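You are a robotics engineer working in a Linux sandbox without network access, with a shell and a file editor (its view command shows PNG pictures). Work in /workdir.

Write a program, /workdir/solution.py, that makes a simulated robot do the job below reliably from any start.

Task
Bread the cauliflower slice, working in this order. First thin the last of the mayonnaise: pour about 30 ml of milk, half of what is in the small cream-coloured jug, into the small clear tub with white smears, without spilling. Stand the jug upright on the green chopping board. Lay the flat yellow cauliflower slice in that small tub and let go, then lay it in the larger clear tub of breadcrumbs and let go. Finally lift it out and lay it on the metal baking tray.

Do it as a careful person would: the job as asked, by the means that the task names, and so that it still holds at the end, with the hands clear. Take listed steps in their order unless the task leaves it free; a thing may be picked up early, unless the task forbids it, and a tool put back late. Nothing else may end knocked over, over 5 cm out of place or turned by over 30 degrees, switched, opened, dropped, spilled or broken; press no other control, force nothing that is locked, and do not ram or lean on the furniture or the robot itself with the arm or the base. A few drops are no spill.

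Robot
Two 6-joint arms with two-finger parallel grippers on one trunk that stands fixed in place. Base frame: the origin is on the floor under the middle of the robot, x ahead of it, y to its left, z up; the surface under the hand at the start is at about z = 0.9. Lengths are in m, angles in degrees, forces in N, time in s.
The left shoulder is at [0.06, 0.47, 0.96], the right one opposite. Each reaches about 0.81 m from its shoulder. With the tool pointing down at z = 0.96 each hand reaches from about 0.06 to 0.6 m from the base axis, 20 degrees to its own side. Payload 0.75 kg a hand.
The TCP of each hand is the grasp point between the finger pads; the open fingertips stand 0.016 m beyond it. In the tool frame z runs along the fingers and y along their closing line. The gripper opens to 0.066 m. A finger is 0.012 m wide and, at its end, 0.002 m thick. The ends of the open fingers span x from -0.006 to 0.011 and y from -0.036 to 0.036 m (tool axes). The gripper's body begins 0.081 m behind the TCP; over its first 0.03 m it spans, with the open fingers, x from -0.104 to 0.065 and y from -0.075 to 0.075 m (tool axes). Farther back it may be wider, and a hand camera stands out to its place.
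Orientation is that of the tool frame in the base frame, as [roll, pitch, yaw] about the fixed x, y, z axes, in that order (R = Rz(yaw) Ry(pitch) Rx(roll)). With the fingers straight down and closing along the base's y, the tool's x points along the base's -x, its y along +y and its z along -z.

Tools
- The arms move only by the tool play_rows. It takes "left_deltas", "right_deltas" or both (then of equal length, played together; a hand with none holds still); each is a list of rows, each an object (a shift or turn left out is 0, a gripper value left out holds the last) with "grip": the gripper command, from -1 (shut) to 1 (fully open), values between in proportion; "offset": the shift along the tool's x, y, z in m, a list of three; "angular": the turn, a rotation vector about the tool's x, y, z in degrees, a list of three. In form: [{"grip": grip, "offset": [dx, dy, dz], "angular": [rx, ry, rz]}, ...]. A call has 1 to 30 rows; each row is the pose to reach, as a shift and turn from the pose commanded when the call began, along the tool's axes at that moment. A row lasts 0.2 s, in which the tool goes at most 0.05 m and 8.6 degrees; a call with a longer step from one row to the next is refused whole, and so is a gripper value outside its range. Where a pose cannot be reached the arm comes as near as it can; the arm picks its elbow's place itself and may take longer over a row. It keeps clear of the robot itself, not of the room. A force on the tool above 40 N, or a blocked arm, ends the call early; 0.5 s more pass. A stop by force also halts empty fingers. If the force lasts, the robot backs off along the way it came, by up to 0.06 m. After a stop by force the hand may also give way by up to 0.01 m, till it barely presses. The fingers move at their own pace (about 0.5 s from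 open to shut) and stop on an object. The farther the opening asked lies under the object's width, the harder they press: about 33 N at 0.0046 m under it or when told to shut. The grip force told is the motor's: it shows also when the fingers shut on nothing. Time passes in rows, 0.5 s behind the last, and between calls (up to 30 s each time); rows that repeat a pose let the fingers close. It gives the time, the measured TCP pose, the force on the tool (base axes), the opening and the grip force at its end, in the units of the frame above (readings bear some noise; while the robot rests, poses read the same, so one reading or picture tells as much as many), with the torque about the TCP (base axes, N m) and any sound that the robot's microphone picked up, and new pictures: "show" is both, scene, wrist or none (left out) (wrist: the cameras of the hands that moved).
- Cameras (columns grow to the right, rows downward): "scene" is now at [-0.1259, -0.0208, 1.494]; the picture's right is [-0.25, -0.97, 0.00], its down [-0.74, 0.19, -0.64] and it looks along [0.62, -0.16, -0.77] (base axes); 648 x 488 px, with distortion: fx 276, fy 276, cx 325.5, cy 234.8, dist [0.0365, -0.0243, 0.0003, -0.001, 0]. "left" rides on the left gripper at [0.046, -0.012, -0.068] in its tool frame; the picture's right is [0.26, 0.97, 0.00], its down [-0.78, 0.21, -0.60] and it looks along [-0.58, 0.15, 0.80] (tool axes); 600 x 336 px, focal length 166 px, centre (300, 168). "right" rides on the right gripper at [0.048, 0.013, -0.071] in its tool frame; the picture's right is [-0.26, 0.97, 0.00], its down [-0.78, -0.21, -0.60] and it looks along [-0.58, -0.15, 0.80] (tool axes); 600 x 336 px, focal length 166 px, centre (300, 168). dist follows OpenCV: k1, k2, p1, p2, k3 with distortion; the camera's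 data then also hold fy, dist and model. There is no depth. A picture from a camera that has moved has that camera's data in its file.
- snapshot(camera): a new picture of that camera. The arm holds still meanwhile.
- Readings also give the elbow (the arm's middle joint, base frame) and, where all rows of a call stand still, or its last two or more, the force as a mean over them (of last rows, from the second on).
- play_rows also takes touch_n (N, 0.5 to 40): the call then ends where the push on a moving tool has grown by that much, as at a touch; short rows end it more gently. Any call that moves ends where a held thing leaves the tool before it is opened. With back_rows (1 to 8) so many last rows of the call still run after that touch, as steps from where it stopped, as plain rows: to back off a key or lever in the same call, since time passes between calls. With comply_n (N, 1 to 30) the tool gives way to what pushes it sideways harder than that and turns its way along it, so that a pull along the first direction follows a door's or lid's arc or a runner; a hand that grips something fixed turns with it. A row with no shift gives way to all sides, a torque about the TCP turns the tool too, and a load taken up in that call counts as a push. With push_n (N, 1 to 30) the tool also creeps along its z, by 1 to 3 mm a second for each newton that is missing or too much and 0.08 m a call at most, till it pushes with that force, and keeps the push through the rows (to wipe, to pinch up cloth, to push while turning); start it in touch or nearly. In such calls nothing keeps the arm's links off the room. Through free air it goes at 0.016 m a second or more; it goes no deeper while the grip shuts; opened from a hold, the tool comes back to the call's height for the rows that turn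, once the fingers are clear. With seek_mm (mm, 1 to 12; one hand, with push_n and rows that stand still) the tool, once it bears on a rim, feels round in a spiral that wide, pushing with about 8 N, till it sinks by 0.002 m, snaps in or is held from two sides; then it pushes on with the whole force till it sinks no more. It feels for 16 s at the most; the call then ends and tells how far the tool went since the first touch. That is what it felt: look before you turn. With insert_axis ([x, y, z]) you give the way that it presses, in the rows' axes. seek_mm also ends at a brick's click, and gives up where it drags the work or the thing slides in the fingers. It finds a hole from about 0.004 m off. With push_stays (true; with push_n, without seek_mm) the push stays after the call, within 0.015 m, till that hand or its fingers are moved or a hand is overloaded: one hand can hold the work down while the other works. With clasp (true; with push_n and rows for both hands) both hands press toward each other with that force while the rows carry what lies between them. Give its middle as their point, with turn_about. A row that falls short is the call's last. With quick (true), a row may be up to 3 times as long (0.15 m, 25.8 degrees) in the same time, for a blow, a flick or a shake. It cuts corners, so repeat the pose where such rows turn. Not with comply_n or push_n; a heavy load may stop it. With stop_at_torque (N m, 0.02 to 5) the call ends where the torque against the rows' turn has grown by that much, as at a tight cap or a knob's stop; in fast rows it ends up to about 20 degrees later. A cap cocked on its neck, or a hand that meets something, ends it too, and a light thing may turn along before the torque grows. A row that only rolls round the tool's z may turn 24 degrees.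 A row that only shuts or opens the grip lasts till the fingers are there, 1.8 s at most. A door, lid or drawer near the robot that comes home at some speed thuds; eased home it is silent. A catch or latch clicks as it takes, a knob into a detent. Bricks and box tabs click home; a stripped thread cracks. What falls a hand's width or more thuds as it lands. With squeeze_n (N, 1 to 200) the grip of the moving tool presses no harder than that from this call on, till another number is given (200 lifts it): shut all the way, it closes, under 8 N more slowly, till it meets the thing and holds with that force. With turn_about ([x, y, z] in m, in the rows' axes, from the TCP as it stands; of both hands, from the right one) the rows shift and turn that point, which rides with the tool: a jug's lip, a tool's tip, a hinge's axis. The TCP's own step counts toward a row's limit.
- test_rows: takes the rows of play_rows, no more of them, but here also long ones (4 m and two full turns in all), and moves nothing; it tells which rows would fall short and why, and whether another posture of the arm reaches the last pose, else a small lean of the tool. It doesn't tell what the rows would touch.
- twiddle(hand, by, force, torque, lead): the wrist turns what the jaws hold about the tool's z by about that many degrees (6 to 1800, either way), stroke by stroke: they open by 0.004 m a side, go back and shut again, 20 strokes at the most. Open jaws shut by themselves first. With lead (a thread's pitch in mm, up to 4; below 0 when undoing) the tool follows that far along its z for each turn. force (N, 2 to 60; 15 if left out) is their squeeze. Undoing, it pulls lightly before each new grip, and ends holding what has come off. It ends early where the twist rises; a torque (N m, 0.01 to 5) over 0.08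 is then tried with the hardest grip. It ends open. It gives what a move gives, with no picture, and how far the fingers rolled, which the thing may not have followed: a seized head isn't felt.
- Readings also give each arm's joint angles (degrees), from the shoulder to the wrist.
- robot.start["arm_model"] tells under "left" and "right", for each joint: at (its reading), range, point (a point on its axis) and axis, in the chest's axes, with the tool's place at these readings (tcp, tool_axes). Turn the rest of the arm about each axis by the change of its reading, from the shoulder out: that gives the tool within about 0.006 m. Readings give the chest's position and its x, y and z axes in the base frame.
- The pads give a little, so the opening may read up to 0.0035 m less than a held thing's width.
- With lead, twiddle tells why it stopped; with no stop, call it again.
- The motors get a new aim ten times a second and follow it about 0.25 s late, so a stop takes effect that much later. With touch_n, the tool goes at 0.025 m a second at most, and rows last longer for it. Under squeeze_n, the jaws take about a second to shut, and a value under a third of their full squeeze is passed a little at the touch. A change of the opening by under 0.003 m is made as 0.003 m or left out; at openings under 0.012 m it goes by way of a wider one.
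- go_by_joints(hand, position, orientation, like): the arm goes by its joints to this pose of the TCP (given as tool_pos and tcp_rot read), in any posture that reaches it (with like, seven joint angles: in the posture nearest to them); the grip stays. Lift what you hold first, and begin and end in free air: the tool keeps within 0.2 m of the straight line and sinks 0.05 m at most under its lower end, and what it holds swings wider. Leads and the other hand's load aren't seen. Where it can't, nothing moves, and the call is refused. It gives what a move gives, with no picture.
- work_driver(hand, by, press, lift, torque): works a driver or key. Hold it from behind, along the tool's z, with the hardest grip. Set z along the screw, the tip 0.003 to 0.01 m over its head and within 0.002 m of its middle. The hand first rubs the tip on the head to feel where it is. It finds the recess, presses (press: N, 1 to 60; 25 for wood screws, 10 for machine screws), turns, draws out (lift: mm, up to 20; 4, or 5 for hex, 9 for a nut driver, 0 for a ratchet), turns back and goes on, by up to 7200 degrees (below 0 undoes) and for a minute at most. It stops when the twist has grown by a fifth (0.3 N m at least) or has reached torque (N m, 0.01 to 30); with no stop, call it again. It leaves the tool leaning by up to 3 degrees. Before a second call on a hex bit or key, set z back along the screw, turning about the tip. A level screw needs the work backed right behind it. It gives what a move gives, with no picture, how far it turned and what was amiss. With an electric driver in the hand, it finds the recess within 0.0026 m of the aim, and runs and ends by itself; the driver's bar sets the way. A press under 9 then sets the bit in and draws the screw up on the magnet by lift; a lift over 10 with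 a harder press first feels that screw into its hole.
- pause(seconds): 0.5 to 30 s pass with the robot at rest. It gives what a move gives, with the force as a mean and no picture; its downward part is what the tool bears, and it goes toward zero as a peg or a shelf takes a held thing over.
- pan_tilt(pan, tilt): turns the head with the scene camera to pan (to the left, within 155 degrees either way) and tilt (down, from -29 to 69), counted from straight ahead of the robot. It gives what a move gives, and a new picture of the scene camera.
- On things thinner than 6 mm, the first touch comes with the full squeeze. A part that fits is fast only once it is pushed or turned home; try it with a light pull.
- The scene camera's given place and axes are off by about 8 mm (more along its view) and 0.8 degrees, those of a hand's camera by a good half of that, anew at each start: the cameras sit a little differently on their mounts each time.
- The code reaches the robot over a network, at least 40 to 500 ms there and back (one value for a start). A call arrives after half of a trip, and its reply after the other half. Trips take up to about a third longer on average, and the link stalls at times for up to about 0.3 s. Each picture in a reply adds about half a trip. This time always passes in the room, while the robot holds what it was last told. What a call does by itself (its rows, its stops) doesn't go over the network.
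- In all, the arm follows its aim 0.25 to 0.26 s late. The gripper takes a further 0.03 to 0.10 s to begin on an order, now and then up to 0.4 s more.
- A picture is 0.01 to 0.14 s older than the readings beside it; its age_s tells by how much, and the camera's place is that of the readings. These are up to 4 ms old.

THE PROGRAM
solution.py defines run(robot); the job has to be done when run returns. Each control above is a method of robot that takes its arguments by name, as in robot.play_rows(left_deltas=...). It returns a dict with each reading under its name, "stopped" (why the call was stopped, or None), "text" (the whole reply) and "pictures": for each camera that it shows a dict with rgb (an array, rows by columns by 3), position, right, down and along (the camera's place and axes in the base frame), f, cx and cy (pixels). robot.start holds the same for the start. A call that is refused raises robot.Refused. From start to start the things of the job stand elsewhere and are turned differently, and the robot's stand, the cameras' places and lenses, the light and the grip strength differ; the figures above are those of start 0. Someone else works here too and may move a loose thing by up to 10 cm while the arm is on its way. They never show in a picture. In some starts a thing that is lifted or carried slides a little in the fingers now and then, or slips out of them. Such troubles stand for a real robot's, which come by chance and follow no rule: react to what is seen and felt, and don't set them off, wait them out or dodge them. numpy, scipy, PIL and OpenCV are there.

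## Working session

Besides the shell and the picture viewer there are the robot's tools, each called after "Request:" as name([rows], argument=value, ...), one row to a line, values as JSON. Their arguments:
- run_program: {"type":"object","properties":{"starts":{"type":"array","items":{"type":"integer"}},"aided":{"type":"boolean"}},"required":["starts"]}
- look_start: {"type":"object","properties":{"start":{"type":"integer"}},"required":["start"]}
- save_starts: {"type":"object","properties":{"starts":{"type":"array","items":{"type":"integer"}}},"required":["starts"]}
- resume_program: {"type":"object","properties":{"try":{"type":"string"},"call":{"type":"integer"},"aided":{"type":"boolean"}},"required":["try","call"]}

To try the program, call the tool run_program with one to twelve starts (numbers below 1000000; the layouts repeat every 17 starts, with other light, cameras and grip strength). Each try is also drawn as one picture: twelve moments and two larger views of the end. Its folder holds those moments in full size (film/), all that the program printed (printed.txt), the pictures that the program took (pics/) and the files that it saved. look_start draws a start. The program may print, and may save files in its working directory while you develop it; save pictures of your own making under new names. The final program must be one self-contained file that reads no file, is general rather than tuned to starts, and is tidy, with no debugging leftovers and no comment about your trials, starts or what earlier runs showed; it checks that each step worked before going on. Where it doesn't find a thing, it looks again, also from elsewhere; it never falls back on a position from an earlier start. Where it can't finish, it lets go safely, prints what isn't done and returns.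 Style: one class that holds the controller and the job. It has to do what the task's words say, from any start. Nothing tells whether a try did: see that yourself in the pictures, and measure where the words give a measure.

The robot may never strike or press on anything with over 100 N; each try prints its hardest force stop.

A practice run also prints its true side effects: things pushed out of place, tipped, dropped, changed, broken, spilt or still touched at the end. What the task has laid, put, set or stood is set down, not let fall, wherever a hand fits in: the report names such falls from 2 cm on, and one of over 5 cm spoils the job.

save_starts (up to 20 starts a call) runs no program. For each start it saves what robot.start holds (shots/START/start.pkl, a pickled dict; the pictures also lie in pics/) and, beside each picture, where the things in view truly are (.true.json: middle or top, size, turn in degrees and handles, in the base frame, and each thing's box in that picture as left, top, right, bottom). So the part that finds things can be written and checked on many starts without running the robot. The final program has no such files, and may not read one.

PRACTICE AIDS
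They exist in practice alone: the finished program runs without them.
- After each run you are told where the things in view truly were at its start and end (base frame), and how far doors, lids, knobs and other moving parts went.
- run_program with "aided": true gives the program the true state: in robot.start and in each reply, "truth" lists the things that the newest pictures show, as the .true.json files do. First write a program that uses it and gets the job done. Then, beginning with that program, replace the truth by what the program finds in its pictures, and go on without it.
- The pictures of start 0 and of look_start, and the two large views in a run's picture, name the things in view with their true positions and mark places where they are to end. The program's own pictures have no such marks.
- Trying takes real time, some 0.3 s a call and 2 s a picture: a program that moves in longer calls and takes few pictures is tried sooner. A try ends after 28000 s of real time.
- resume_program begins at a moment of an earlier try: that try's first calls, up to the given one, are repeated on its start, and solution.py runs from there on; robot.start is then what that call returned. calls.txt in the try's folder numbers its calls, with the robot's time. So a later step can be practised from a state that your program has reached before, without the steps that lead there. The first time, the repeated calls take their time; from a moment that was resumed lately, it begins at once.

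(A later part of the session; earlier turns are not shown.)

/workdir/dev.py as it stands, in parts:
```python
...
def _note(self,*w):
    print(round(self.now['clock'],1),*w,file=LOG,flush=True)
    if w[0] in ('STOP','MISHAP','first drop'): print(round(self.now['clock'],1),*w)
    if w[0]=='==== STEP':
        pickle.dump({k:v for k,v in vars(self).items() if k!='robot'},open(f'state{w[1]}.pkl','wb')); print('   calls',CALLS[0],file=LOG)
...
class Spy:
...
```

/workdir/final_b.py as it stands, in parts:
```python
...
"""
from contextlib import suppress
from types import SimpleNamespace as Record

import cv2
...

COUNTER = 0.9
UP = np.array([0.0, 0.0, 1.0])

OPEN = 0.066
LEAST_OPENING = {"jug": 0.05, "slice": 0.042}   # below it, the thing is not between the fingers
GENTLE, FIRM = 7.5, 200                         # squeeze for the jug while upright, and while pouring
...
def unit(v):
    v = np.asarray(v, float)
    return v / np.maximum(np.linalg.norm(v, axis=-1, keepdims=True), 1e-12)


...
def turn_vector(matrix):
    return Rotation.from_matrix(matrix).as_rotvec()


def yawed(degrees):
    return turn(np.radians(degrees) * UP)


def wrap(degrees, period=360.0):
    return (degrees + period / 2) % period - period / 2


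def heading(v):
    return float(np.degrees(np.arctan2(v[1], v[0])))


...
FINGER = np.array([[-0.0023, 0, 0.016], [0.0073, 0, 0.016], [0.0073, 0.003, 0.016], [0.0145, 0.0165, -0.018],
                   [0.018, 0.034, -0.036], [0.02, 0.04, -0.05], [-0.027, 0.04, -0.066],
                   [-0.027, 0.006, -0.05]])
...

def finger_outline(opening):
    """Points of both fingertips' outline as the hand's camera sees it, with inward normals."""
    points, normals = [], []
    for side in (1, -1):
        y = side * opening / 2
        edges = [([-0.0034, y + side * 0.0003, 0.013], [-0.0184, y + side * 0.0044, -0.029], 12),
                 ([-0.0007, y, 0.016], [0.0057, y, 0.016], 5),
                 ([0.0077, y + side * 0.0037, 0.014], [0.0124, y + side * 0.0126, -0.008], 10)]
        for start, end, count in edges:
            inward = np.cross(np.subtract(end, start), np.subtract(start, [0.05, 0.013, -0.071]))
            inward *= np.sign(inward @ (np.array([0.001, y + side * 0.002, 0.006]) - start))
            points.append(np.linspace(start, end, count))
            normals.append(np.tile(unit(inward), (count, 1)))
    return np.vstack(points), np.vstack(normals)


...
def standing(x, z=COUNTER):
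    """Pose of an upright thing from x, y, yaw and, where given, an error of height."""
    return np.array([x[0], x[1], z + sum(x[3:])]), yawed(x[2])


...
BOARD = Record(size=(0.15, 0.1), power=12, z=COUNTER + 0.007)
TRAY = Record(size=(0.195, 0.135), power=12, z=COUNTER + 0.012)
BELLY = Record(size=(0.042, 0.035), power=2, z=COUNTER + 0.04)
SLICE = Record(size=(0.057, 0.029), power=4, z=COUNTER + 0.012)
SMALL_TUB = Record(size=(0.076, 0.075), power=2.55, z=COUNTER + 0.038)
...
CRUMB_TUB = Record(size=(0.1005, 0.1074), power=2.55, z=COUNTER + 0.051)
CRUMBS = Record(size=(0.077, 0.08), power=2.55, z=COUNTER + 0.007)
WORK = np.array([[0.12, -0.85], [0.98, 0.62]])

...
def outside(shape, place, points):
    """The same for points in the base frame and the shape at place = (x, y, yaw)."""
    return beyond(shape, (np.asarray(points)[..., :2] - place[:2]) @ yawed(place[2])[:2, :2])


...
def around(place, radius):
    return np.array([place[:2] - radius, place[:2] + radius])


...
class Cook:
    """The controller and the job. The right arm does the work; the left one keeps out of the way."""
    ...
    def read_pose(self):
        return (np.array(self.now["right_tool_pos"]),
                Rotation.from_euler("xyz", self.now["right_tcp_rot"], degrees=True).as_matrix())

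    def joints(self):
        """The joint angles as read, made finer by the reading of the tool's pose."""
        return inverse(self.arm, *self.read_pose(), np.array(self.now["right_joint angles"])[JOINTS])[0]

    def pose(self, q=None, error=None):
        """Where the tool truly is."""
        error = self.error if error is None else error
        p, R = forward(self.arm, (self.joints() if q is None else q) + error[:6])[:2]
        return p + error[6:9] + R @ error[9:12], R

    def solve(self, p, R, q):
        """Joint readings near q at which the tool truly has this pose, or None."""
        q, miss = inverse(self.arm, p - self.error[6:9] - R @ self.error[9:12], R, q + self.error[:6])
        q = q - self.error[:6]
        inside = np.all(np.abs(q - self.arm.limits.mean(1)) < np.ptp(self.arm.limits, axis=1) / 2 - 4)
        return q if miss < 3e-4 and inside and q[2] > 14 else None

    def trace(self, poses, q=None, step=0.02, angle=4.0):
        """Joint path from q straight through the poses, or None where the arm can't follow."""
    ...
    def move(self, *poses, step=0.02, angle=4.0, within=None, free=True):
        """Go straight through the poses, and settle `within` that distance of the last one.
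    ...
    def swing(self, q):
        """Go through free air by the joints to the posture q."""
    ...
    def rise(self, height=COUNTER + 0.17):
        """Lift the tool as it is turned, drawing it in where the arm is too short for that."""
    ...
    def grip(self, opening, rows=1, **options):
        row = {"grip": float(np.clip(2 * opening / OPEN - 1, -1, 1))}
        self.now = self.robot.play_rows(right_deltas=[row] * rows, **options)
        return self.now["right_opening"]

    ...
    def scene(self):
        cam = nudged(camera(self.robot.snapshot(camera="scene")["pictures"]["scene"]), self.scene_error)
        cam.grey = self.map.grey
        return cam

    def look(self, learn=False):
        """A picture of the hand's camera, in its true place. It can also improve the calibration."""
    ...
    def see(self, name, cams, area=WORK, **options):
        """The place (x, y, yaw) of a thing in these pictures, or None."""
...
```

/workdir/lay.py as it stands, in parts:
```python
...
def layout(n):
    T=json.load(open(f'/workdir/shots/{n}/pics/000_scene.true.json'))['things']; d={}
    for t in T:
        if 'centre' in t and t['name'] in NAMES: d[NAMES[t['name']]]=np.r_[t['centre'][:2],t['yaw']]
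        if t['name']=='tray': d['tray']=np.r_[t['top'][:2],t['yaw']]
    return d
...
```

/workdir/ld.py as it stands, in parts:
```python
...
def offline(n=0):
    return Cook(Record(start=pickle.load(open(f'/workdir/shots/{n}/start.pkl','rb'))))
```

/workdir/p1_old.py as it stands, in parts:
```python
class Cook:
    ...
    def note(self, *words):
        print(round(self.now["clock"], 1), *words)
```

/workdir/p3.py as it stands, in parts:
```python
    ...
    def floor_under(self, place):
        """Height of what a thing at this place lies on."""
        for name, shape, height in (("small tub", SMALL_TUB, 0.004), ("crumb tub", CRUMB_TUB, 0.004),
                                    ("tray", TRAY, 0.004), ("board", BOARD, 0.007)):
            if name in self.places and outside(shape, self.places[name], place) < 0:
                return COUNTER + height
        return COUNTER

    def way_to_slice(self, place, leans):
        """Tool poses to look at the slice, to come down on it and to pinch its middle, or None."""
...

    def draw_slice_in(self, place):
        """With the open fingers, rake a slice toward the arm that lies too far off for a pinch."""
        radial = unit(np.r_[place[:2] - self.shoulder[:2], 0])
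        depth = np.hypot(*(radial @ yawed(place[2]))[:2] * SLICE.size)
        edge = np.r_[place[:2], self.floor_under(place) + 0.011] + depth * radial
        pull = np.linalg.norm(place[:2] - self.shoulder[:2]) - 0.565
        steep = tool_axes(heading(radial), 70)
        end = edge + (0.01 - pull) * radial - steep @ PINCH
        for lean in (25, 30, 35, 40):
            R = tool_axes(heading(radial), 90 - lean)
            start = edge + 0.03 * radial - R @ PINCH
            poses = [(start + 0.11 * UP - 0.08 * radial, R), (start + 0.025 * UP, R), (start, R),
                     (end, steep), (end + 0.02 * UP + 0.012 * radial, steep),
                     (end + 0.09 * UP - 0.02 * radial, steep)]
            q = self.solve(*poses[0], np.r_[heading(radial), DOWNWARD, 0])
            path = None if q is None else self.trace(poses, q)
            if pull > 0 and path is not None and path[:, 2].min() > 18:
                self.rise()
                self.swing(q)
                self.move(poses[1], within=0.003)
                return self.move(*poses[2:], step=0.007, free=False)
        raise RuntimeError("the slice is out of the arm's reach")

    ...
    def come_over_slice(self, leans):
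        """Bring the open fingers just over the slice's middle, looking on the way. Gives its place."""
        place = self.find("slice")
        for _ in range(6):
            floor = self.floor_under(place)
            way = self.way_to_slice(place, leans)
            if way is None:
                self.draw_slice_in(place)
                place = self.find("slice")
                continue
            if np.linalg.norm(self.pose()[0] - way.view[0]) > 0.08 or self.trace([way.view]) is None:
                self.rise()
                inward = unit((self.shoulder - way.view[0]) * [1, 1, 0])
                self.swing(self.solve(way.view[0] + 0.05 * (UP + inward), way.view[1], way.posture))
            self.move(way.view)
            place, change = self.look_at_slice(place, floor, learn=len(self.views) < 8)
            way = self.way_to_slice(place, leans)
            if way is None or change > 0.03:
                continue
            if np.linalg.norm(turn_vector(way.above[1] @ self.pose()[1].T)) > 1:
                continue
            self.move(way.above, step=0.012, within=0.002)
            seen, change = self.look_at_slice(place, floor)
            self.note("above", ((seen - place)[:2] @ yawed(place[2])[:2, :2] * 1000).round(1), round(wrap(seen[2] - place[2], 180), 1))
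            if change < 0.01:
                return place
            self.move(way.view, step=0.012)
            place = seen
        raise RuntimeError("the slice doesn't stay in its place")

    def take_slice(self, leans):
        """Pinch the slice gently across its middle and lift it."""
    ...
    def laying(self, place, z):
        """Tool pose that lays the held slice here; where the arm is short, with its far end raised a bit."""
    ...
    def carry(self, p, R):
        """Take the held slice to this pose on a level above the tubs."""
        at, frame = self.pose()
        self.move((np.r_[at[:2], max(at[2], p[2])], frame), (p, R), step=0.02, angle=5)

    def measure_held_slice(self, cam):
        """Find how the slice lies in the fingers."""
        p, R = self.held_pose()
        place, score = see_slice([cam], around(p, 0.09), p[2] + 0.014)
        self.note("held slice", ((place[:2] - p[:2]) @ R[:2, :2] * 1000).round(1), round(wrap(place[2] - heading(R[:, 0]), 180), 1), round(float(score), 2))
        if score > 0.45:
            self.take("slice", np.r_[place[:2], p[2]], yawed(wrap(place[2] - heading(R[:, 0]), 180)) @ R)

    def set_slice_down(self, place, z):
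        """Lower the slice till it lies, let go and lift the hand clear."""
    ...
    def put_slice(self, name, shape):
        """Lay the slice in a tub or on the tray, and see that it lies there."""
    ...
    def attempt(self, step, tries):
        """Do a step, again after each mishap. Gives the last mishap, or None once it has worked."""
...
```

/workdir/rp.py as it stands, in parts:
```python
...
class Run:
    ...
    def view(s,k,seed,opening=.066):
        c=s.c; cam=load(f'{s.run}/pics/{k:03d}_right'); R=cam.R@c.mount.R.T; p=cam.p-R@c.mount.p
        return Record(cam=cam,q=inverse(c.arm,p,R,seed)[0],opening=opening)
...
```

```bash
cd /workdir && python - <<'E'
def sub(f,a,b):
    s=open(f).read(); assert s.count(a)==1,(f,a,s.count(a)); open(f,'w').write(s.replace(a,b))
sub('p0.py','from contextlib import suppress\n','from contextlib import suppress\nfrom itertools import product\n')
sub('p0.py','OPEN = 0.066\n','OPEN, NARROW = 0.066, 0.02                      # the opening to grasp with, and to push with\n')
sub('p0.py','COUNTER = 0.9\n','COUNTER = 0.9\nFRONT = 0.3                                     # nothing is pushed nearer to the counter\'s edge than this x\n')
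sub('p0.py','''def finger_outline(opening):''','''def finger_flanks(poses, opening):
    """Points along the outer edges of both fingers in these tool poses."""
    edge = np.linspace(FINGER[2:5], FINGER[3:6], 8).reshape(-1, 3) + [0, opening / 2, 0]
    return np.vstack([p + edge * [x, y, 1] @ R.T for (p, R), x, y in product(poses, (1, -1), (1, -1))])


def finger_outline(opening):''')
sub('p0b.py','BELLY = Record(','JUG = Record(size=(0.045, 0.038), power=2, z=COUNTER + 0.107)\nBELLY = Record(')
sub('p0b.py','WORK = np.array(','OBSTACLES = {"jug": JUG, "small tub": SMALL_TUB, "crumb tub": CRUMB_TUB, "board": BOARD, "tray": TRAY}\nWORK = np.array(')
sub('p3.py','''    def draw_slice_in(self, place):''','''    def start_on(self, way):
        """Bring the hand to the pose from which it looks down this way."""
        if np.linalg.norm(self.pose()[0] - way.view[0]) > 0.08 or self.trace([way.view]) is None:
            self.rise()
            inward = unit((self.shoulder - way.view[0]) * [1, 1, 0])
            self.swing(self.solve(way.view[0] + 0.05 * (UP + inward), way.view[1], way.posture))
        self.move(way.view)

    def clearance(self, points):
        """How far the points stay clear of the things that stand on the counter."""
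        return min(np.maximum(outside(shape, self.places[name], points), points[:, 2] - shape.z).min()
                   for name, shape in OBSTACLES.items() if name in self.places)

    def has_room(self, place, leans):
        """Whether a slice at this place would lie free on the counter, with room for a pinch."""
        middle, axes = standing(place)
        if self.clearance(middle + np.outer([-0.03, 0.03], axes[:, 0])) < 0.025:
            return False
        way = self.way_to_slice(place, leans)
        return way is not None and self.clearance(finger_flanks([way.pinch], OPEN)) > 0.012

    def push_slice_clear(self, place, leans):
        """Push a slice along its length till the fingers have room beside it. Gives where that is."""
        axes = yawed(place[2])
        for length, side, aside in product(np.arange(0.03, 0.16, 0.015), (1, -1), (0, 0.007, -0.007)):
            along = side * axes[:, 0]
            goal = place + length * along
            if goal[0] < min(place[0], FRONT) or not self.has_room(goal, leans):
                continue
            way = self.way_to_slice(place - 0.08 * along + aside * axes[:, 1], leans)
            if way is None:
                continue
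            p, R = way.pinch
            stroke = [(p + 0.003 * UP + s * along, R) for s in np.linspace(0, length + 0.015, 6)]
            leave = [(p + length * along + height * UP, R) for height in (0.006, 0.06)]
            if self.clearance(finger_flanks(stroke, NARROW)) > 0.002 and \\
                    self.trace(stroke + leave, way.posture) is not None:
                self.note("PUSH", place.round(3), round(side * length, 3), aside, round(self.clearance(finger_flanks(stroke, NARROW)), 4))
                self.start_on(way)
                self.grip(NARROW, rows=3)
                self.move(way.above, step=0.012, within=0.002)
                self.move(stroke[0], stroke[-1], step=0.005, free=False)
                self.move(*leave, step=0.007)
                self.grip(OPEN, rows=3)
                return goal
        raise RuntimeError("the fingers have no room beside the slice")

    def draw_slice_in(self, place):''')
sub('p3.py','''            if np.linalg.norm(self.pose()[0] - way.view[0]) > 0.08 or self.trace([way.view]) is None:
                self.rise()
                inward = unit((self.shoulder - way.view[0]) * [1, 1, 0])
                self.swing(self.solve(way.view[0] + 0.05 * (UP + inward), way.view[1], way.posture))
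            self.move(way.view)
            place, change''','''            self.start_on(way)
            place, change''')
sub('p3.py','''            if np.linalg.norm(turn_vector(way.above[1] @ self.pose()[1].T)) > 1:
                continue
''','''            self.note("ROOM", floor, round(self.clearance(finger_flanks([way.pinch], OPEN)), 4))
            if floor == COUNTER and self.clearance(finger_flanks([way.pinch], OPEN)) < 0.002:
                place = self.push_slice_clear(place, leans)
                continue
            if np.linalg.norm(turn_vector(way.above[1] @ self.pose()[1].T)) > 1:
                continue
''')
E
sed -i "s/if w\[0\] in ('STOP','MISHAP','first drop')/if w[0] in ('STOP','MISHAP','PUSH','TRIAL') or w[0]=='ROOM' and w[1]==COUNTER/" dev.py
cat > x22.py <<'E'

def run(robot):
    # test: do the job up to the slice, then several times lay the slice close to the small tub and let the program take it
    spy=Spy(robot); c=Cook(spy)
    for st in (c.survey,c.pour_milk,c.stand_jug):
        m=c.attempt(st,7)
        if m: print('FAILED',m); return
    c.see('crumb tub',[c.scene()])
    rng=np.random.default_rng(int(abs(robot.start['right_tool_pos'][0])*1e5))
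    L=(0,5,10,15,20,25,30)
    def truth():
        c.scene(); return {k:(np.round(v[0][:2],3).tolist(),v[1],v[2]) for k,v in spy.last.items() if k[:3] in('may','nar')}
    for trial in range(3):
        tub=c.places['small tub']
        for _ in range(3000):
            phi=rng.uniform(0,360); n=yawed(phi)[:,0]; t=yawed(phi+90)[:,0]*rng.choice([-1,1])
            ring=np.array([yawed(a)[:2,0] for a in range(0,360,3)]); 
            rs=np.linspace(0.07,0.09,41)
            rim=np.array([d*rs[np.argmin(np.abs(outside(SMALL_TUB,tub,tub[:2]+rs[:,None]*d)))] for d in ring])
            v=(rim@n[:2]).max()+0.029+rng.uniform(0.0,0.016); u=rng.uniform(-0.05,0.05)
            goal=np.r_[tub[:2],phi+90]+v*n+u*t; first=goal-(u+0.10)*t
            if min(goal[0],first[0])<0.30 or not c.has_room(first,L) or c.clearance(standing(goal)[0]+np.outer([-.03,.03],t))<0.027: continue
            way=c.way_to_slice(first-0.08*t,L); w2=c.way_to_slice(goal,L)
            if way is None or w2 is None: continue
            p,R=way.pinch; length=u+0.10
            stroke=[(p+0.003*UP+s*t,R) for s in np.linspace(0,length+0.015,6)]
            leave=[(p+length*t+h*UP,R) for h in (0.006,0.06)]
            if c.clearance(finger_flanks(stroke,NARROW))>0.002 and c.trace(stroke+leave,way.posture) is not None: break
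        else:
            print('no placement'); break
        def setup():
            if c.holds!='slice': c.take_slice(L)
            radial=heading(first[:2]-c.shoulder[:2]); f=np.r_[first[:2],radial+wrap(first[2]-radial,180)]
            p,R=c.laying(f,COUNTER); c.carry(p+0.075*UP,R); c.measure_held_slice(c.look()); c.set_slice_down(f,COUNTER)
            c.start_on(way); c.grip(NARROW,rows=3); c.move(way.above,step=0.012,within=0.002)
            c.move(stroke[0],stroke[-1],step=0.005,free=False); c.move(*leave,step=0.007); c.grip(OPEN,rows=3)
            c.rise(); c.swing(np.r_[10,c.joints()[1:]])
        m=c.attempt(setup,3)
        if m: print('setup failed',m); break
        c.see('small tub',[c.scene()],around(tub,0.19))
        c.note('TRIAL',trial,'aim',goal.round(3),truth())
        m=c.attempt(lambda:c.put_slice('small tub',SMALL_TUB),4)
        c.note('TRIAL','done',m,truth())
        if m: break
    c.attempt(c.let_go,2)
E
python fin.py final_try.py && ./mk.sh x22.py && python -m py_compile solution.py && echo built
```

```text
1445 lines
built
```

Request:
run_program(starts=[150,148,143,139], aided=true)

```text
start 150: the program ran to its end; ended at 657 s after 340 calls; force stops 0; side effects: none; picture: runs/062_start150/film.png
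truly, at the start (base frame, m): milk jug middle [0.518, -0.04, 0.95], turned 0.0 degrees; mayonnaise tub middle [0.42, -0.17, 0.92], turned -90.0 degrees; chopping board top [0.464, 0.231, 0.907], turned 8.0 degrees; narrow cauliflower slice middle [0.311, -0.012, 0.908], turned -153.0 degrees; mayo tub top [0.42, -0.17, 0.904], turned -90.0 degrees; crumb tub top [0.35, -0.386, 0.904], turned -74.0 degrees; tray top [0.67, -0.25, 0.904], turned -90.0 degrees; crumb tub middle [0.35, -0.386, 0.926], turned -74.0 degrees; chopping board middle [0.464, 0.231, 0.903], turned 8.0 degrees; top right drawer unit drawer middle [0.459, -0.4, 0.781], slid to 0.0 (shut 0.0, open 0.475)
truly, at the end (base frame, m): milk jug middle [0.381, 0.198, 0.957], turned 86.0 degrees; mayonnaise tub middle [0.412, -0.176, 0.92], turned -86.0 degrees; chopping board top [0.464, 0.231, 0.907], turned 8.0 degrees; narrow cauliflower slice middle [0.332, -0.115, 0.908], turned 81.0 degrees; mayo tub top [0.412, -0.176, 0.904], turned -86.0 degrees; crumb tub top [0.35, -0.386, 0.904], turned -74.0 degrees; tray top [0.67, -0.25, 0.904], turned -90.0 degrees; crumb tub middle [0.35, -0.386, 0.926], turned -74.0 degrees
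truly, parts that move: top right drawer unit drawer slides from 0 (shut) to 475 (open) mm: 0 at the start, 0 to 0 on the way, 0 at the end; kitchen scale tare button slides from 0 (shut) to 2 (open) mm: -0 at the start, -0 to -0 on the way, -0 at the end; second right drawer unit drawer slides from 0 (shut) to 475 (open) mm: 0 at the start, 0 to 0 on the way, 0 at the end; right base cupboard door turns from 0 (shut) to 108 (open) degrees: 0 at the start, 0 to 0 on the way, 0 at the end
100.0 MISHAP the jug doesn't sit well in the fingers
285.5 ROOM 0.9 0.0361
343.4 TRIAL 0 aim [  0.468  -0.06  139.531] {'mayonnaise tub': ([0.42, -0.17], -90.0, 0), 'narrow cauliflower slice': ([0.457, -0.052], -40.0, 0)}
351.5 ROOM 0.9 -0.0048
351.5 PUSH [  0.46   -0.065 140.269] 0.06 0 0.0026
381.1 ROOM 0.9 0.0083
393.7 ROOM 0.9 0.0096
430.0 TRIAL done None {'mayonnaise tub': ([0.42, -0.17], -90.0, 0), 'narrow cauliflower slice': ([0.42, -0.174], 43.0, 1)}
494.8 TRIAL 1 aim [  0.452  -0.065 154.186] {'mayonnaise tub': ([0.417, -0.17], -91.0, 0), 'narrow cauliflower slice': ([0.446, -0.056], -29.0, 0)}
501.2 ROOM 0.9 -0.0073
501.2 PUSH [  0.449  -0.068 149.799] 0.075 0 0.002
527.0 ROOM 0.9 0.0109
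558.7 TRIAL done None {'mayonnaise tub': ([0.41, -0.172], -88.0, 0), 'narrow cauliflower slice': ([0.411, -0.174], 47.0, 1)}
621.2 TRIAL 2 aim [  0.314  -0.124 248.07 ] {'mayonnaise tub': ([0.412, -0.176], -86.0, 0), 'narrow cauliflower slice': ([0.332, -0.115], 81.0, 0)}
627.9 ROOM 0.9 -0.0169
627.9 MISHAP the fingers have no room beside the slice
635.1 ROOM 0.9 -0.0166
635.1 MISHAP the fingers have no room beside the slice
642.3 ROOM 0.9 -0.0173
642.3 MISHAP the fingers have no room beside the slice
649.5 ROOM 0.9 -0.0168
649.5 MISHAP the fingers have no room beside the slice
649.5 TRIAL done the fingers have no room beside the slice {'mayonnaise tub': ([0.412, -0.176], -86.0, 0), 'narrow cauliflower slice': ([0.332, -0.115], 81.0, 0)}

start 148: the program ran to its end; ended at 451 s after 293 calls; force stops 0; side effects: none; picture: runs/062_start148/film.png
truly, at the start (base frame, m): milk jug middle [0.518, -0.14, 0.95], turned 0.0 degrees; mayonnaise tub middle [0.419, -0.282, 0.92], turned -179.0 degrees; chopping board top [0.358, 0.176, 0.907], turned 154.0 degrees; narrow cauliflower slice middle [0.338, -0.126, 0.908], turned -91.0 degrees; mayo tub top [0.419, -0.282, 0.904], turned -179.0 degrees; crumb tub top [0.322, -0.57, 0.904], turned 92.0 degrees; tray top [0.67, -0.35, 0.904], turned -90.0 degrees; crumb tub middle [0.322, -0.57, 0.926], turned 92.0 degrees; chopping board middle [0.358, 0.176, 0.903], turned 154.0 degrees; baking tray middle [0.67, -0.35, 0.909], turned -90.0 degrees; top right drawer unit drawer middle [0.459, -0.5, 0.781], slid to 0.0 (shut 0.0, open 0.475)
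truly, at the end (base frame, m): milk jug middle [0.296, 0.222, 0.957], turned 64.0 degrees; mayonnaise tub middle [0.416, -0.287, 0.92], turned -178.0 degrees; chopping board top [0.358, 0.176, 0.907], turned 154.0 degrees; narrow cauliflower slice middle [0.415, -0.286, 0.914], turned -132.0 degrees; mayo tub top [0.416, -0.287, 0.904], turned -178.0 degrees; crumb tub top [0.322, -0.57, 0.904], turned 92.0 degrees; tray top [0.67, -0.35, 0.904], turned -90.0 degrees; crumb tub middle [0.322, -0.57, 0.926], turned 92.0 degrees; top right drawer unit drawer middle [0.459, -0.5, 0.781], slid to 0.0 (shut 0.0, open 0.475)
truly, parts that move: top right drawer unit drawer slides from 0 (shut) to 475 (open) mm: 0 at the start, 0 to 0 on the way, 0 at the end; second right drawer unit drawer slides from 0 (shut) to 475 (open) mm: 0 at the start, 0 to 0 on the way, 0 at the end; right base cupboard door turns from 0 (shut) to 108 (open) degrees: 0 at the start, 0 to 0 on the way, 0 at the end
173.6 ROOM 0.9 0.0636
223.3 TRIAL 0 aim [  0.353  -0.174 234.744] {'mayonnaise tub': ([0.419, -0.282], -179.0, 0), 'narrow cauliflower slice': ([0.341, -0.17], -125.0, 0)}
229.1 ROOM 0.9 0.0031
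258.8 TRIAL done None {'mayonnaise tub': ([0.419, -0.282], -179.0, 0), 'narrow cauliflower slice': ([0.416, -0.282], -133.0, 2)}
310.6 TRIAL 1 aim [  0.416  -0.158 169.012] {'mayonnaise tub': ([0.419, -0.282], -179.0, 0), 'narrow cauliflower slice': ([0.407, -0.147], -178.0, 0)}
315.0 ROOM 0.9 0.0062
343.3 TRIAL done None {'mayonnaise tub': ([0.418, -0.285], -179.0, 0), 'narrow cauliflower slice': ([0.415, -0.283], -131.0, 2)}
394.9 TRIAL 2 aim [  0.325  -0.215 212.876] {'mayonnaise tub': ([0.418, -0.285], -179.0, 0), 'narrow cauliflower slice': ([0.317, -0.207], -149.0, 0)}
399.2 ROOM 0.9 -0.0022
399.2 PUSH [ 0.322 -0.207 31.484] 0.135 0 0.0087
421.9 ROOM 0.9 0.0266
446.0 TRIAL done None {'mayonnaise tub': ([0.418, -0.285], -179.0, 0), 'narrow cauliflower slice': ([0.415, -0.286], -132.0, 2)}

start 143: the program ran to its end; ended at 714 s after 366 calls; force stops 0; side effects: none; picture: runs/062_start143/film.png
truly, at the start (base frame, m): milk jug middle [0.568, -0.14, 0.95], turned 0.0 degrees; mayonnaise tub middle [0.376, -0.294, 0.92], turned 179.0 degrees; chopping board top [0.441, 0.23, 0.907], turned 162.0 degrees; narrow cauliflower slice middle [0.36, -0.097, 0.908], turned 66.0 degrees; mayo tub top [0.376, -0.294, 0.904], turned 179.0 degrees; crumb tub top [0.381, -0.521, 0.904], turned 9.0 degrees; tray top [0.72, -0.35, 0.904], turned -90.0 degrees; crumb tub middle [0.381, -0.521, 0.926], turned 9.0 degrees; chopping board middle [0.441, 0.23, 0.903], turned 162.0 degrees
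truly, at the end (base frame, m): milk jug middle [0.336, 0.214, 0.957], turned 75.0 degrees; mayonnaise tub middle [0.371, -0.296, 0.92], turned 179.0 degrees; narrow cauliflower slice middle [0.373, -0.297, 0.913], turned -138.0 degrees; mayo tub top [0.371, -0.296, 0.904], turned 179.0 degrees; crumb tub top [0.381, -0.521, 0.904], turned 9.0 degrees; tray top [0.716, -0.348, 0.904], turned -90.0 degrees; crumb tub middle [0.381, -0.521, 0.926], turned 9.0 degrees; kitchen scale tare button middle [0.584, 0.755, 0.919], slid to -0.0 (shut 0.0, open 0.002)
truly, parts that move: kitchen scale tare button slides from 0 (shut) to 2 (open) mm: -0 at the start, -0 to -0 on the way, -0 at the end; top right drawer unit drawer slides from 0 (shut) to 475 (open) mm: 0 at the start, 0 to 0 on the way, 0 at the end; second right drawer unit drawer slides from 0 (shut) to 475 (open) mm: 0 at the start, 0 to 0 on the way, 0 at the end; right base cupboard door turns from 0 (shut) to 108 (open) degrees: 0 at the start, 0 to 0 on the way, 0 at the end
61.8 STOP stopped in row 7 (right hand): the held thing left the tool; the commanded pose is now the measured one [-1.4, -2.7, -1.7] 0.0341 [ 44.  17.  93. -75.  31.  90.]
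62.9 MISHAP the jug is not in the fingers
285.6 ROOM 0.9 0.0822
302.2 STOP stopped in row 6 (right hand): the held thing left the tool; the commanded pose is now the measured one [-3.6, -3.8, -1.7] 0.0411 [ 51.  19.  77.   1.  83. -15.]
303.5 MISHAP the slice is not in the fingers
315.8 ROOM 0.9 0.0732
377.1 TRIAL 0 aim [  0.419  -0.178 136.352] {'mayonnaise tub': ([0.376, -0.294], 179.0, 0), 'narrow cauliflower slice': ([0.436, -0.188], -41.0, 180)}
383.9 ROOM 0.9 -0.0069
383.9 PUSH [  0.431  -0.187 134.534] 0.06 0 0.0047
414.3 ROOM 0.9 0.0297
450.3 TRIAL done None {'mayonnaise tub': ([0.376, -0.294], 179.0, 0), 'narrow cauliflower slice': ([0.377, -0.297], -138.0, 179)}
520.6 TRIAL 1 aim [  0.448  -0.207 153.329] {'mayonnaise tub': ([0.376, -0.294], 179.0, 0), 'narrow cauliflower slice': ([0.45, -0.216], 166.0, 180)}
527.7 ROOM 0.9 -0.0134
527.7 PUSH [  0.445  -0.213 164.757] -0.06 -0.007 0.0031
549.5 ROOM 0.9 0.0109
582.8 TRIAL done None {'mayonnaise tub': ([0.373, -0.295], 178.0, 0), 'narrow cauliflower slice': ([0.376, -0.298], -142.0, 179)}
645.5 TRIAL 2 aim [  0.484  -0.32  431.223] {'mayonnaise tub': ([0.373, -0.295], 178.0, 0), 'narrow cauliflower slice': ([0.495, -0.321], -104.0, 180)}
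652.6 ROOM 0.9 -0.0036
652.6 PUSH [ 0.489 -0.32  75.162] 0.09 0 0.0099
675.2 ROOM 0.9 0.024
707.0 TRIAL done None {'mayonnaise tub': ([0.373, -0.295], 178.0, 0), 'narrow cauliflower slice': ([0.373, -0.297], -138.0, 179)}

start 139: the program ran to its end; ended at 497 s after 325 calls; force stops 0; side effects: none; picture: runs/062_start139/film.png
truly, at the start (base frame, m): milk jug middle [0.518, -0.04, 0.95], turned 0.0 degrees; mayonnaise tub middle [0.301, -0.177, 0.92], turned 111.0 degrees; chopping board top [0.348, 0.293, 0.907], turned 178.0 degrees; narrow cauliflower slice middle [0.278, 0.003, 0.908], turned -2.0 degrees; mayo tub top [0.301, -0.177, 0.904], turned 111.0 degrees; crumb tub top [0.354, -0.407, 0.904], turned -88.0 degrees; tray top [0.67, -0.25, 0.904], turned -90.0 degrees; crumb tub middle [0.354, -0.407, 0.926], turned -88.0 degrees; chopping board middle [0.348, 0.293, 0.903], turned 178.0 degrees; top right drawer unit drawer middle [0.459, -0.4, 0.781], slid to 0.0 (shut 0.0, open 0.475)
truly, at the end (base frame, m): milk jug middle [0.28, 0.267, 0.957], turned 64.0 degrees; mayonnaise tub middle [0.302, -0.178, 0.92], turned 110.0 degrees; chopping board top [0.348, 0.293, 0.907], turned 178.0 degrees; narrow cauliflower slice middle [0.402, -0.175, 0.908], turned -103.0 degrees; mayo tub top [0.302, -0.178, 0.904], turned 110.0 degrees; crumb tub top [0.354, -0.407, 0.904], turned -88.0 degrees; tray top [0.67, -0.25, 0.904], turned -90.0 degrees; crumb tub middle [0.354, -0.407, 0.926], turned -88.0 degrees; chopping board middle [0.348, 0.293, 0.903], turned 178.0 degrees
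truly, parts that move: top right drawer unit drawer slides from 0 (shut) to 475 (open) mm: 0 at the start, 0 to 0 on the way, 0 at the end; second right drawer unit drawer slides from 0 (shut) to 475 (open) mm: 0 at the start, 0 to 0 on the way, 0 at the end; right base cupboard door turns from 0 (shut) to 108 (open) degrees: 0 at the start, 0 to 0 on the way, 0 at the end
184.8 ROOM 0.9 0.028
240.6 TRIAL 0 aim [  0.41   -0.122 121.947] {'mayonnaise tub': ([0.301, -0.177], 111.0, 0), 'narrow cauliflower slice': ([0.422, -0.104], 136.0, 0)}
246.6 ROOM 0.9 0.0068
277.4 TRIAL done None {'mayonnaise tub': ([0.301, -0.177], 111.0, 0), 'narrow cauliflower slice': ([0.297, -0.177], -118.0, 0)}
330.4 TRIAL 1 aim [  0.434  -0.161 438.452] {'mayonnaise tub': ([0.301, -0.177], 111.0, 0), 'narrow cauliflower slice': ([0.428, -0.153], -100.0, 0)}
334.7 ROOM 0.9 0.0006
334.7 PUSH [ 0.429 -0.157 80.449] 0.045 0 0.0086
357.6 ROOM 0.9 0.0064
370.9 STOP stopped in row 6 (right hand): the held thing left the tool; the commanded pose is now the measured one [-3.4, -2.7, -1.8] 0.0269 [ 45.  25.  65.  -1.  90. -43.]
371.6 MISHAP the slice is not in the fingers
376.3 ROOM 0.9 0.0006
376.3 PUSH [ 0.416 -0.125 85.93 ] 0.045 0 0.0031
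397.1 ROOM 0.9 0.0083
422.3 TRIAL done None {'mayonnaise tub': ([0.301, -0.177], 111.0, 0), 'narrow cauliflower slice': ([0.3, -0.176], -112.0, 0)}
471.9 TRIAL 2 aim [  0.415  -0.182 103.119] {'mayonnaise tub': ([0.301, -0.177], 111.0, 0), 'narrow cauliflower slice': ([0.401, -0.174], -103.0, 0)}
476.2 ROOM 0.9 -0.0182
476.2 MISHAP the fingers have no room beside the slice
481.4 ROOM 0.9 -0.0176
481.4 MISHAP the fingers have no room beside the slice
486.6 ROOM 0.9 -0.0177
486.6 MISHAP the fingers have no room beside the slice
491.8 ROOM 0.9 -0.0177
491.8 MISHAP the fingers have no room beside the slice
491.8 TRIAL done the fingers have no room beside the slice {'mayonnaise tub': ([0.301, -0.177], 111.0, 0), 'narrow cauliflower slice': ([0.401, -0.174], -103.0, 0)}
```

```bash
cd /workdir; cat ld.py | head -40; cat lay.py | head -20; ls shots | tr '\n' ' '; cat > solution.py <<'E'
def run(robot):
    print(robot.start["clock"])
E
```

```text
import json,numpy as np
from PIL import Image
exec(open('/workdir/p0.py').read()+open('/workdir/p0b.py').read()); exec(open('/workdir/x0.py').read())
from lay import layout
def load(path):
    d=json.load(open(path+'.json')); 
    d=d.get('camera',d)
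    d['rgb']=np.array(Image.open(path+'.png').convert('RGB'))
    c=camera(d); c.free=np.ones(c.rgb.shape[:2],np.float32); return c
import pickle
exec(open('/workdir/p1.py').read()+open('/workdir/p2.py').read()+open('/workdir/p3.py').read()); Cook.note=lambda s,*w:None
def offline(n=0):
    return Cook(Record(start=pickle.load(open(f'/workdir/shots/{n}/start.pkl','rb'))))
import json,numpy as np
NAMES={'milk jug':'jug','mayonnaise tub':'tub','narrow cauliflower slice':'slice','crumb tub':'crumbs','chopping board':'board'}
def layout(n):
    T=json.load(open(f'/workdir/shots/{n}/pics/000_scene.true.json'))['things']; d={}
    for t in T:
        if 'centre' in t and t['name'] in NAMES: d[NAMES[t['name']]]=np.r_[t['centre'][:2],t['yaw']]
        if t['name']=='tray': d['tray']=np.r_[t['top'][:2],t['yaw']]
    return d
if __name__=='__main__':
    for n in range(17):
        d=layout(n); print(n,' '.join(f"{k} {v[0]:.3f},{v[1]:.3f},{v[2]:.0f} |" for k,v in sorted(d.items())))
0 1 10 11 12 13 14 15 16 17 18 19 2 3 4 5 6 7 8 9 
```

Request:
resume_program(try="061_start150", call=123)

```text
start 150: the program ran to its end; ended at 211 s after 0 calls; force stops 0; side effects: none; picture: runs/063_start150/film.png
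truly, at the start (base frame, m): milk jug middle [0.518, -0.04, 0.95], turned 0.0 degrees; mayonnaise tub middle [0.42, -0.17, 0.92], turned -90.0 degrees; chopping board top [0.464, 0.231, 0.907], turned 8.0 degrees; narrow cauliflower slice middle [0.311, -0.012, 0.908], turned -153.0 degrees; mayo tub top [0.42, -0.17, 0.904], turned -90.0 degrees; crumb tub top [0.35, -0.386, 0.904], turned -74.0 degrees; tray top [0.67, -0.25, 0.904], turned -90.0 degrees; crumb tub middle [0.35, -0.386, 0.926], turned -74.0 degrees; chopping board middle [0.464, 0.231, 0.903], turned 8.0 degrees; top right drawer unit drawer middle [0.459, -0.4, 0.781], slid to 0.0 (shut 0.0, open 0.475)
truly, at the end (base frame, m): milk jug middle [0.407, 0.196, 0.957], turned 67.0 degrees; mayonnaise tub middle [0.42, -0.17, 0.92], turned -90.0 degrees; chopping board top [0.464, 0.231, 0.907], turned 8.0 degrees; narrow cauliflower slice middle [0.39, -0.06, 0.908], turned -152.0 degrees; mayo tub top [0.42, -0.17, 0.904], turned -90.0 degrees; crumb tub top [0.35, -0.386, 0.904], turned -74.0 degrees; chopping board middle [0.464, 0.231, 0.903], turned 8.0 degrees; crumb tub middle [0.35, -0.386, 0.926], turned -74.0 degrees; herb jar lid middle [0.73, 0.05, 1.028], turned -90.0 degrees
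truly, parts that move: top right drawer unit drawer slides from 0 (shut) to 475 (open) mm: 0 at the start, 0 to 0 on the way, 0 at the end; kitchen scale tare button slides from 0 (shut) to 2 (open) mm: -0 at the start, -0 to -0 on the way, -0 at the end; second right drawer unit drawer slides from 0 (shut) to 475 (open) mm: 0 at the start, 0 to 0 on the way, 0 at the end; right base cupboard door turns from 0 (shut) to 108 (open) degrees: 0 at the start, 0 to 0 on the way, 0 at the end
210.3
```

```bash
cd /workdir && cp final_b.py solution.py && cat > t38.py <<'E'
"""monte carlo: slice moved by up to 10 cm; how often is a push needed, how often is none found"""
from ld import *
import sys
rng=np.random.default_rng(0); L=(0,5,10,15,20,25,30)
class Found(Exception): pass
tot=need=0; bad=[]; kinds={}
a=np.linspace(0,2*np.pi,60); ring=np.c_[np.sign(np.cos(a))*np.abs(np.cos(a))**.5*.057,np.sign(np.sin(a))*np.abs(np.sin(a))**.5*.027]
for n in range(17):
    c=offline(n); d=layout(n)
    c.places={'small tub':d['tub'],'board':d['board'],'tray':d['tray'],'jug':np.r_[d['board'][:2]-0.045,60]}
    def stop(way): raise Found
    c.start_on=stop
    base=c.clearance(finger_flanks([c.way_to_slice(d['slice'],L).pinch],OPEN)); k=0
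    for _ in range(int(sys.argv[1])):
        s=d['slice']+rng.uniform(.04,.1)*yawed(rng.uniform(0,360))[:,0]
        pts=s[:2]+ring@yawed(s[2])[:2,:2].T
        gap=outside(SMALL_TUB,d['tub'],pts).min()
        if gap<-0.008 or outside(BOARD,d['board'],pts).min()<0 or outside(TRAY,d['tray'],pts).min()<0 or s[0]<d['tray'][0]-0.44: continue
        tot+=1; way=c.way_to_slice(s,L)
        if way is None: continue
        room=c.clearance(finger_flanks([way.pinch],OPEN))
        if room<0.002:
            need+=1;k+=1
            try: c.push_slice_clear(s,L)
            except Found: pass
            except RuntimeError:
                uv=(d['tub'][:2]-s[:2])@yawed(s[2])[:2,:2]
                bad.append(1); print('   none',n,s.round(3),'gap',round(gap,3),'uv',uv.round(3),'room',round(room,3),'board',round(outside(BOARD,d['board'],pts).min(),3))
    print(n,round(base,3),k,end='; ')
print('\n',tot,need,len(bad))
E
python t38.py 50
```

```text
0 0.045 1; 1 0.061 0; 2 0.076 0;    none 3 [ 0.318 -0.079 -2.   ] gap -0.008 uv [-0.013 -0.099] room -0.021 board 0.246
   none 3 [ 0.24  -0.078 -2.   ] gap -0.001 uv [ 0.064 -0.097] room -0.008 board 0.248
3 0.029 7;    none 4 [  0.422  -0.052 146.   ] gap -0.001 uv [-0.064  0.099] room -0.006 board 0.121
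   none 4 [  0.392  -0.051 146.   ] gap -0.003 uv [-0.09   0.083] room -0.0 board 0.104
4 0.05 2;    none 5 [   0.348   -0.179 -108.   ] gap 0.0 uv [0.075 0.099] room 0.001 board 0.18
5 0.054 2; 6 0.076 0; 7 0.08 0; 8 0.094 0; Traceback (most recent call last):
  File "/workdir/t38.py", line 10, in <module>
    c.places={'small tub':d['tub'],'board':d['board'],'tray':d['tray'],'jug':np.r_[d['board'][:2]-0.045,60]}
                                           ~^^^^^^^^^
KeyError: 'board'
```

```bash
cd /workdir && python - <<'E'
def sub(f,a,b):
    s=open(f).read(); assert s.count(a)==1,(f,a,s.count(a)); open(f,'w').write(s.replace(a,b))
sub('p3.py','''        for length, side, aside in product(np.arange(0.03, 0.16, 0.015), (1, -1), (0, 0.007, -0.007)):
            along = side * axes[:, 0]
            goal = place + length * along
            if goal[0] < min(place[0], FRONT) or not self.has_room(goal, leans):
                continue
            way = self.way_to_slice(place - 0.08 * along + aside * axes[:, 1], leans)
''','''        pushes = [(length, along) for length in np.arange(0.03, 0.16, 0.015)
                  for along in (axes[:, 0], -axes[:, 0])
                  if place[0] + length * along[0] >= min(place[0], FRONT)
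                  and self.has_room(place + length * along, leans)]
        for aside, (length, along) in product((0, 0.007, -0.007, 0.013, -0.013, 0.019, -0.019), pushes[:4]):
            way = self.way_to_slice(place - 0.08 * along + aside * axes[:, 1], leans)
''')
sub('p3.py','round(side * length, 3)','(length * along).round(3)')
sub('p3.py','''                self.grip(OPEN, rows=3)
                return goal
''','''                self.grip(OPEN, rows=3)
                return place + length * along
''')
sub('t38.py',"    c=offline(n); d=layout(n)\n","    c=offline(n); d=layout(n); d.setdefault('board',np.array([.441,.23,162]))\n")
sub('t38.py',"            try: c.push_slice_clear(s,L)\n            except Found: pass\n","            t0=time.time()\n            try: c.push_slice_clear(s,L)\n            except Found: kinds[last[0]]=kinds.get(last[0],0)+1; T.append(time.time()-t0)\n")
sub('t38.py',"import sys\n","import sys,time\nlast=[0];T=[]\nCook.note=lambda s,*w:last.__setitem__(0,abs(w[3]))\n")
sub('t38.py',"print('\\n',tot,need,len(bad))","print('\\n',tot,need,len(bad),kinds,max(T))")
E
python t38.py 100
```

```text
0 0.045 2; 1 0.061 0; 2 0.076 0;    none 3 [ 0.233 -0.064 -2.   ] gap 0.014 uv [ 0.071 -0.11 ] room 0.001 board 0.234
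3 0.029 16;    none 4 [  0.395  -0.054 146.   ] gap -0.006 uv [-0.086  0.082] room -0.002 board 0.108
   none 4 [  0.425  -0.059 146.   ] gap -0.007 uv [-0.058  0.095] room -0.011 board 0.128
   none 4 [  0.39   -0.048 146.   ] gap 0.0 uv [-0.093  0.084] room 0.002 board 0.101
   none 4 [  0.399  -0.053 146.   ] gap -0.005 uv [-0.083  0.085] room -0.003 board 0.11
   none 4 [  0.381  -0.054 146.   ] gap -0.006 uv [-0.097  0.074] room 0.001 board 0.101
   none 4 [  0.402  -0.054 146.   ] gap -0.005 uv [-0.08   0.086] room -0.005 board 0.112
4 0.05 10; 5 0.054 4; 6 0.076 0; 7 0.08 0; 8 0.094 0; 9 0.112 0; 10 0.043 2;    none 11 [   0.414   -0.054 -171.   ] gap 0.012 uv [0.012 0.116] room -0.007 board 0.201
   none 11 [   0.429   -0.067 -171.   ] gap -0.003 uv [0.025 0.1  ] room -0.017 board 0.216
   none 11 [   0.398   -0.072 -171.   ] gap -0.003 uv [-0.006  0.101] room -0.018 board 0.216
   none 11 [   0.336   -0.081 -171.   ] gap 0.001 uv [-0.069  0.101] room -0.006 board 0.214
   none 11 [   0.343   -0.068 -171.   ] gap 0.011 uv [-0.061  0.113] room -0.002 board 0.202
   none 11 [   0.418   -0.047 -171.   ] gap 0.018 uv [0.017 0.122] room -0.002 board 0.195
   none 11 [   0.41    -0.072 -171.   ] gap -0.006 uv [0.006 0.098] room -0.02 board 0.218
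   none 11 [   0.457   -0.05  -171.   ] gap 0.013 uv [0.056 0.112] room -0.004 board 0.205
   none 11 [   0.416   -0.068 -171.   ] gap -0.003 uv [0.012 0.101] room -0.017 board 0.216
   none 11 [   0.355   -0.078 -171.   ] gap -0.003 uv [-0.05   0.101] room -0.014 board 0.215
   none 11 [   0.427   -0.072 -171.   ] gap -0.008 uv [0.022 0.096] room -0.02 board 0.221
   none 11 [   0.412   -0.072 -171.   ] gap -0.007 uv [0.008 0.098] room -0.021 board 0.219
11 0.006 15; 12 0.062 0; 13 0.065 0;    none 14 [   0.329   -0.101 -153.   ] gap -0.002 uv [-0.05   0.103] room -0.012 board 0.172
   none 14 [   0.333   -0.1   -153.   ] gap -0.004 uv [-0.046  0.102] room -0.014 board 0.172
   none 14 [   0.317   -0.095 -153.   ] gap 0.009 uv [-0.058  0.114] room -0.002 board 0.165
14 0.037 16; 15 0.106 0; 16 0.073 0; 
 1379 65 22 {0.007: 6, 0: 31, 0.013: 4, 0.019: 2} 27.725139379501343
```

```bash
cd /workdir && cat > t39.py <<'E'
from ld import *
L=(0,5,10,15,20,25,30)
for n,s in ((11,[.414,-.054,-171]),(11,[.343,-.068,-171]),(14,[.329,-.101,-153]),(4,[.402,-.054,146])):
    c=offline(n); d=layout(n); s=np.array(s,float)
    c.places={'small tub':d['tub'],'board':d['board'],'tray':d['tray'],'jug':np.r_[d['board'][:2]-0.045,60]}
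    ax=yawed(s[2]); print('==',n,s,d['tub'],d['tray'])
    for side in (1,-1):
        al=side*ax[:,0]; out=[]
        for length in np.arange(0.03,0.16,0.015):
            g=s+length*al; w=c.way_to_slice(g,L)
            out.append(f"x{g[0]:.2f}/{c.clearance(standing(g)[0]+np.outer([-.03,.03],al))*1000:.0f}/{'-' if w is None else round(1000*c.clearance(finger_flanks([w.pinch],OPEN)))}")
        print(al.round(2),*out)
        for aside in (0,.013,-.013):
            w=c.way_to_slice(s-0.08*al+aside*ax[:,1],L)
            if w is None: print('    ',aside,None); continue
            p,R=w.pinch; stroke=[(p+0.003*UP+t*al,R) for t in np.linspace(0,.09,6)]
            print('    ',aside,'lean',round(np.degrees(np.arccos(-R[2,2]))),[round(1000*c.clearance(finger_flanks([q],NARROW))) for q in stroke],c.trace(stroke,w.posture) is not None)
E
python t39.py
```

```text
== 11 [   0.414   -0.054 -171.   ] [  0.42  -0.17 -90.  ] [  0.67  -0.25 -90.  ]
[-0.99 -0.16  0.  ] x0.38/40/-7 x0.37/38/-7 x0.35/38/-6 x0.34/40/-1 x0.33/44/5 x0.31/50/12 x0.30/58/21 x0.28/67/32 x0.27/77/47
     0 lean 15 [14, 10, 7, 5, 4, 4] True
     0.013 lean 13 [12, 6, 3, 0, -1, -2] True
     -0.013 lean 20 [18, 14, 11, 9, 9, 9] True
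[ 0.99  0.16 -0.  ] x0.44/40/-4 x0.46/42/-2 x0.47/40/-1 x0.49/34/2 x0.50/30/6 x0.52/25/5 x0.53/25/-5 x0.55/27/-8 x0.56/29/-10
     0 lean 0 [12, 9, 7, 8, 7, 8] True
     0.013 lean 0 [6, 2, 1, 1, 1, 1] True
     -0.013 lean 0 [18, 14, 14, 14, 14, 14] True
== 11 [   0.343   -0.068 -171.   ] [  0.42  -0.17 -90.  ] [  0.67  -0.25 -90.  ]
[-0.99 -0.16  0.  ] x0.31/47/10 x0.30/54/18 x0.28/63/29 x0.27/73/43 x0.25/84/58 x0.24/95/72 x0.22/107/87 x0.21/120/102 x0.19/133/117
     0 lean 0 [6, 6, 6, 6, 8, 11] True
     0.013 lean 0 [0, -2, -1, -2, 1, 6] True
     -0.013 lean 0 [13, 12, 13, 12, 14, 17] True
[ 0.99  0.16 -0.  ] x0.37/36/-10 x0.39/38/-9 x0.40/37/-10 x0.42/36/-9 x0.43/36/-7 x0.45/38/-6 x0.46/40/-3 x0.48/37/-1 x0.49/31/3
     0 lean 0 [55, 39, 26, 16, 11, 7] True
     0.013 lean 0 [51, 34, 21, 12, 6, 1] True
     -0.013 lean 0 [61, 45, 32, 23, 16, 14] True
== 14 [   0.329   -0.101 -153.   ] [  0.42  -0.17 -90.  ] [  0.67  -0.25 -90.  ]
[-0.89 -0.45  0.  ] x0.30/33/3 x0.29/41/11 x0.28/51/20 x0.26/61/30 x0.25/73/44 x0.24/85/59 x0.22/97/73 x0.21/110/87 x0.20/123/102
     0 lean 0 [1, -1, -1, -2, 1, 5] True
     0.013 lean 0 [-7, -10, -11, -11, -9, -1] True
     -0.013 lean 0 [8, 6, 6, 6, 6, 11] True
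[ 0.89  0.45 -0.  ] x0.36/24/-19 x0.37/27/-19 x0.38/23/-18 x0.40/23/-16 x0.41/24/-11 x0.42/28/-6 x0.44/34/-1 x0.45/41/4 x0.46/48/8
     0 lean 0 [45, 30, 19, 11, 4, 0] True
     0.013 lean 0 [39, 25, 14, 6, -2, -9] True
     -0.013 lean 0 [51, 35, 24, 16, 10, 6] True
== 4 [  0.402  -0.054 146.   ] [  0.42  -0.17 -90.  ] [  0.67  -0.25 -90.  ]
[-0.83  0.56  0.  ] x0.38/41/12 x0.36/50/23 x0.35/61/42 x0.34/72/53 x0.33/83/44 x0.31/96/39 x0.30/89/38 x0.29/81/38 x0.28/83/37
     0 lean 0 [-14, -14, -9, -4, 4, 10] True
     0.013 lean 0 [-22, -21, -16, -10, -1, 7] True
     -0.013 lean 3 [-4, -5, -2, 3, 8, 14] True
[ 0.83 -0.56 -0.  ] x0.43/10/-19 x0.44/6/-25 x0.45/5/-30 x0.46/9/-31 x0.48/10/-31 x0.49/6/-28 x0.50/5/-22 x0.51/-4/-13 x0.53/-12/-6
     0 lean 0 [58, 48, 32, 19, 11, 4] True
     0.013 lean 0 [63, 45, 29, 16, 6, -2] True
     -0.013 lean 0 [54, 53, 36, 25, 16, 10] True
```

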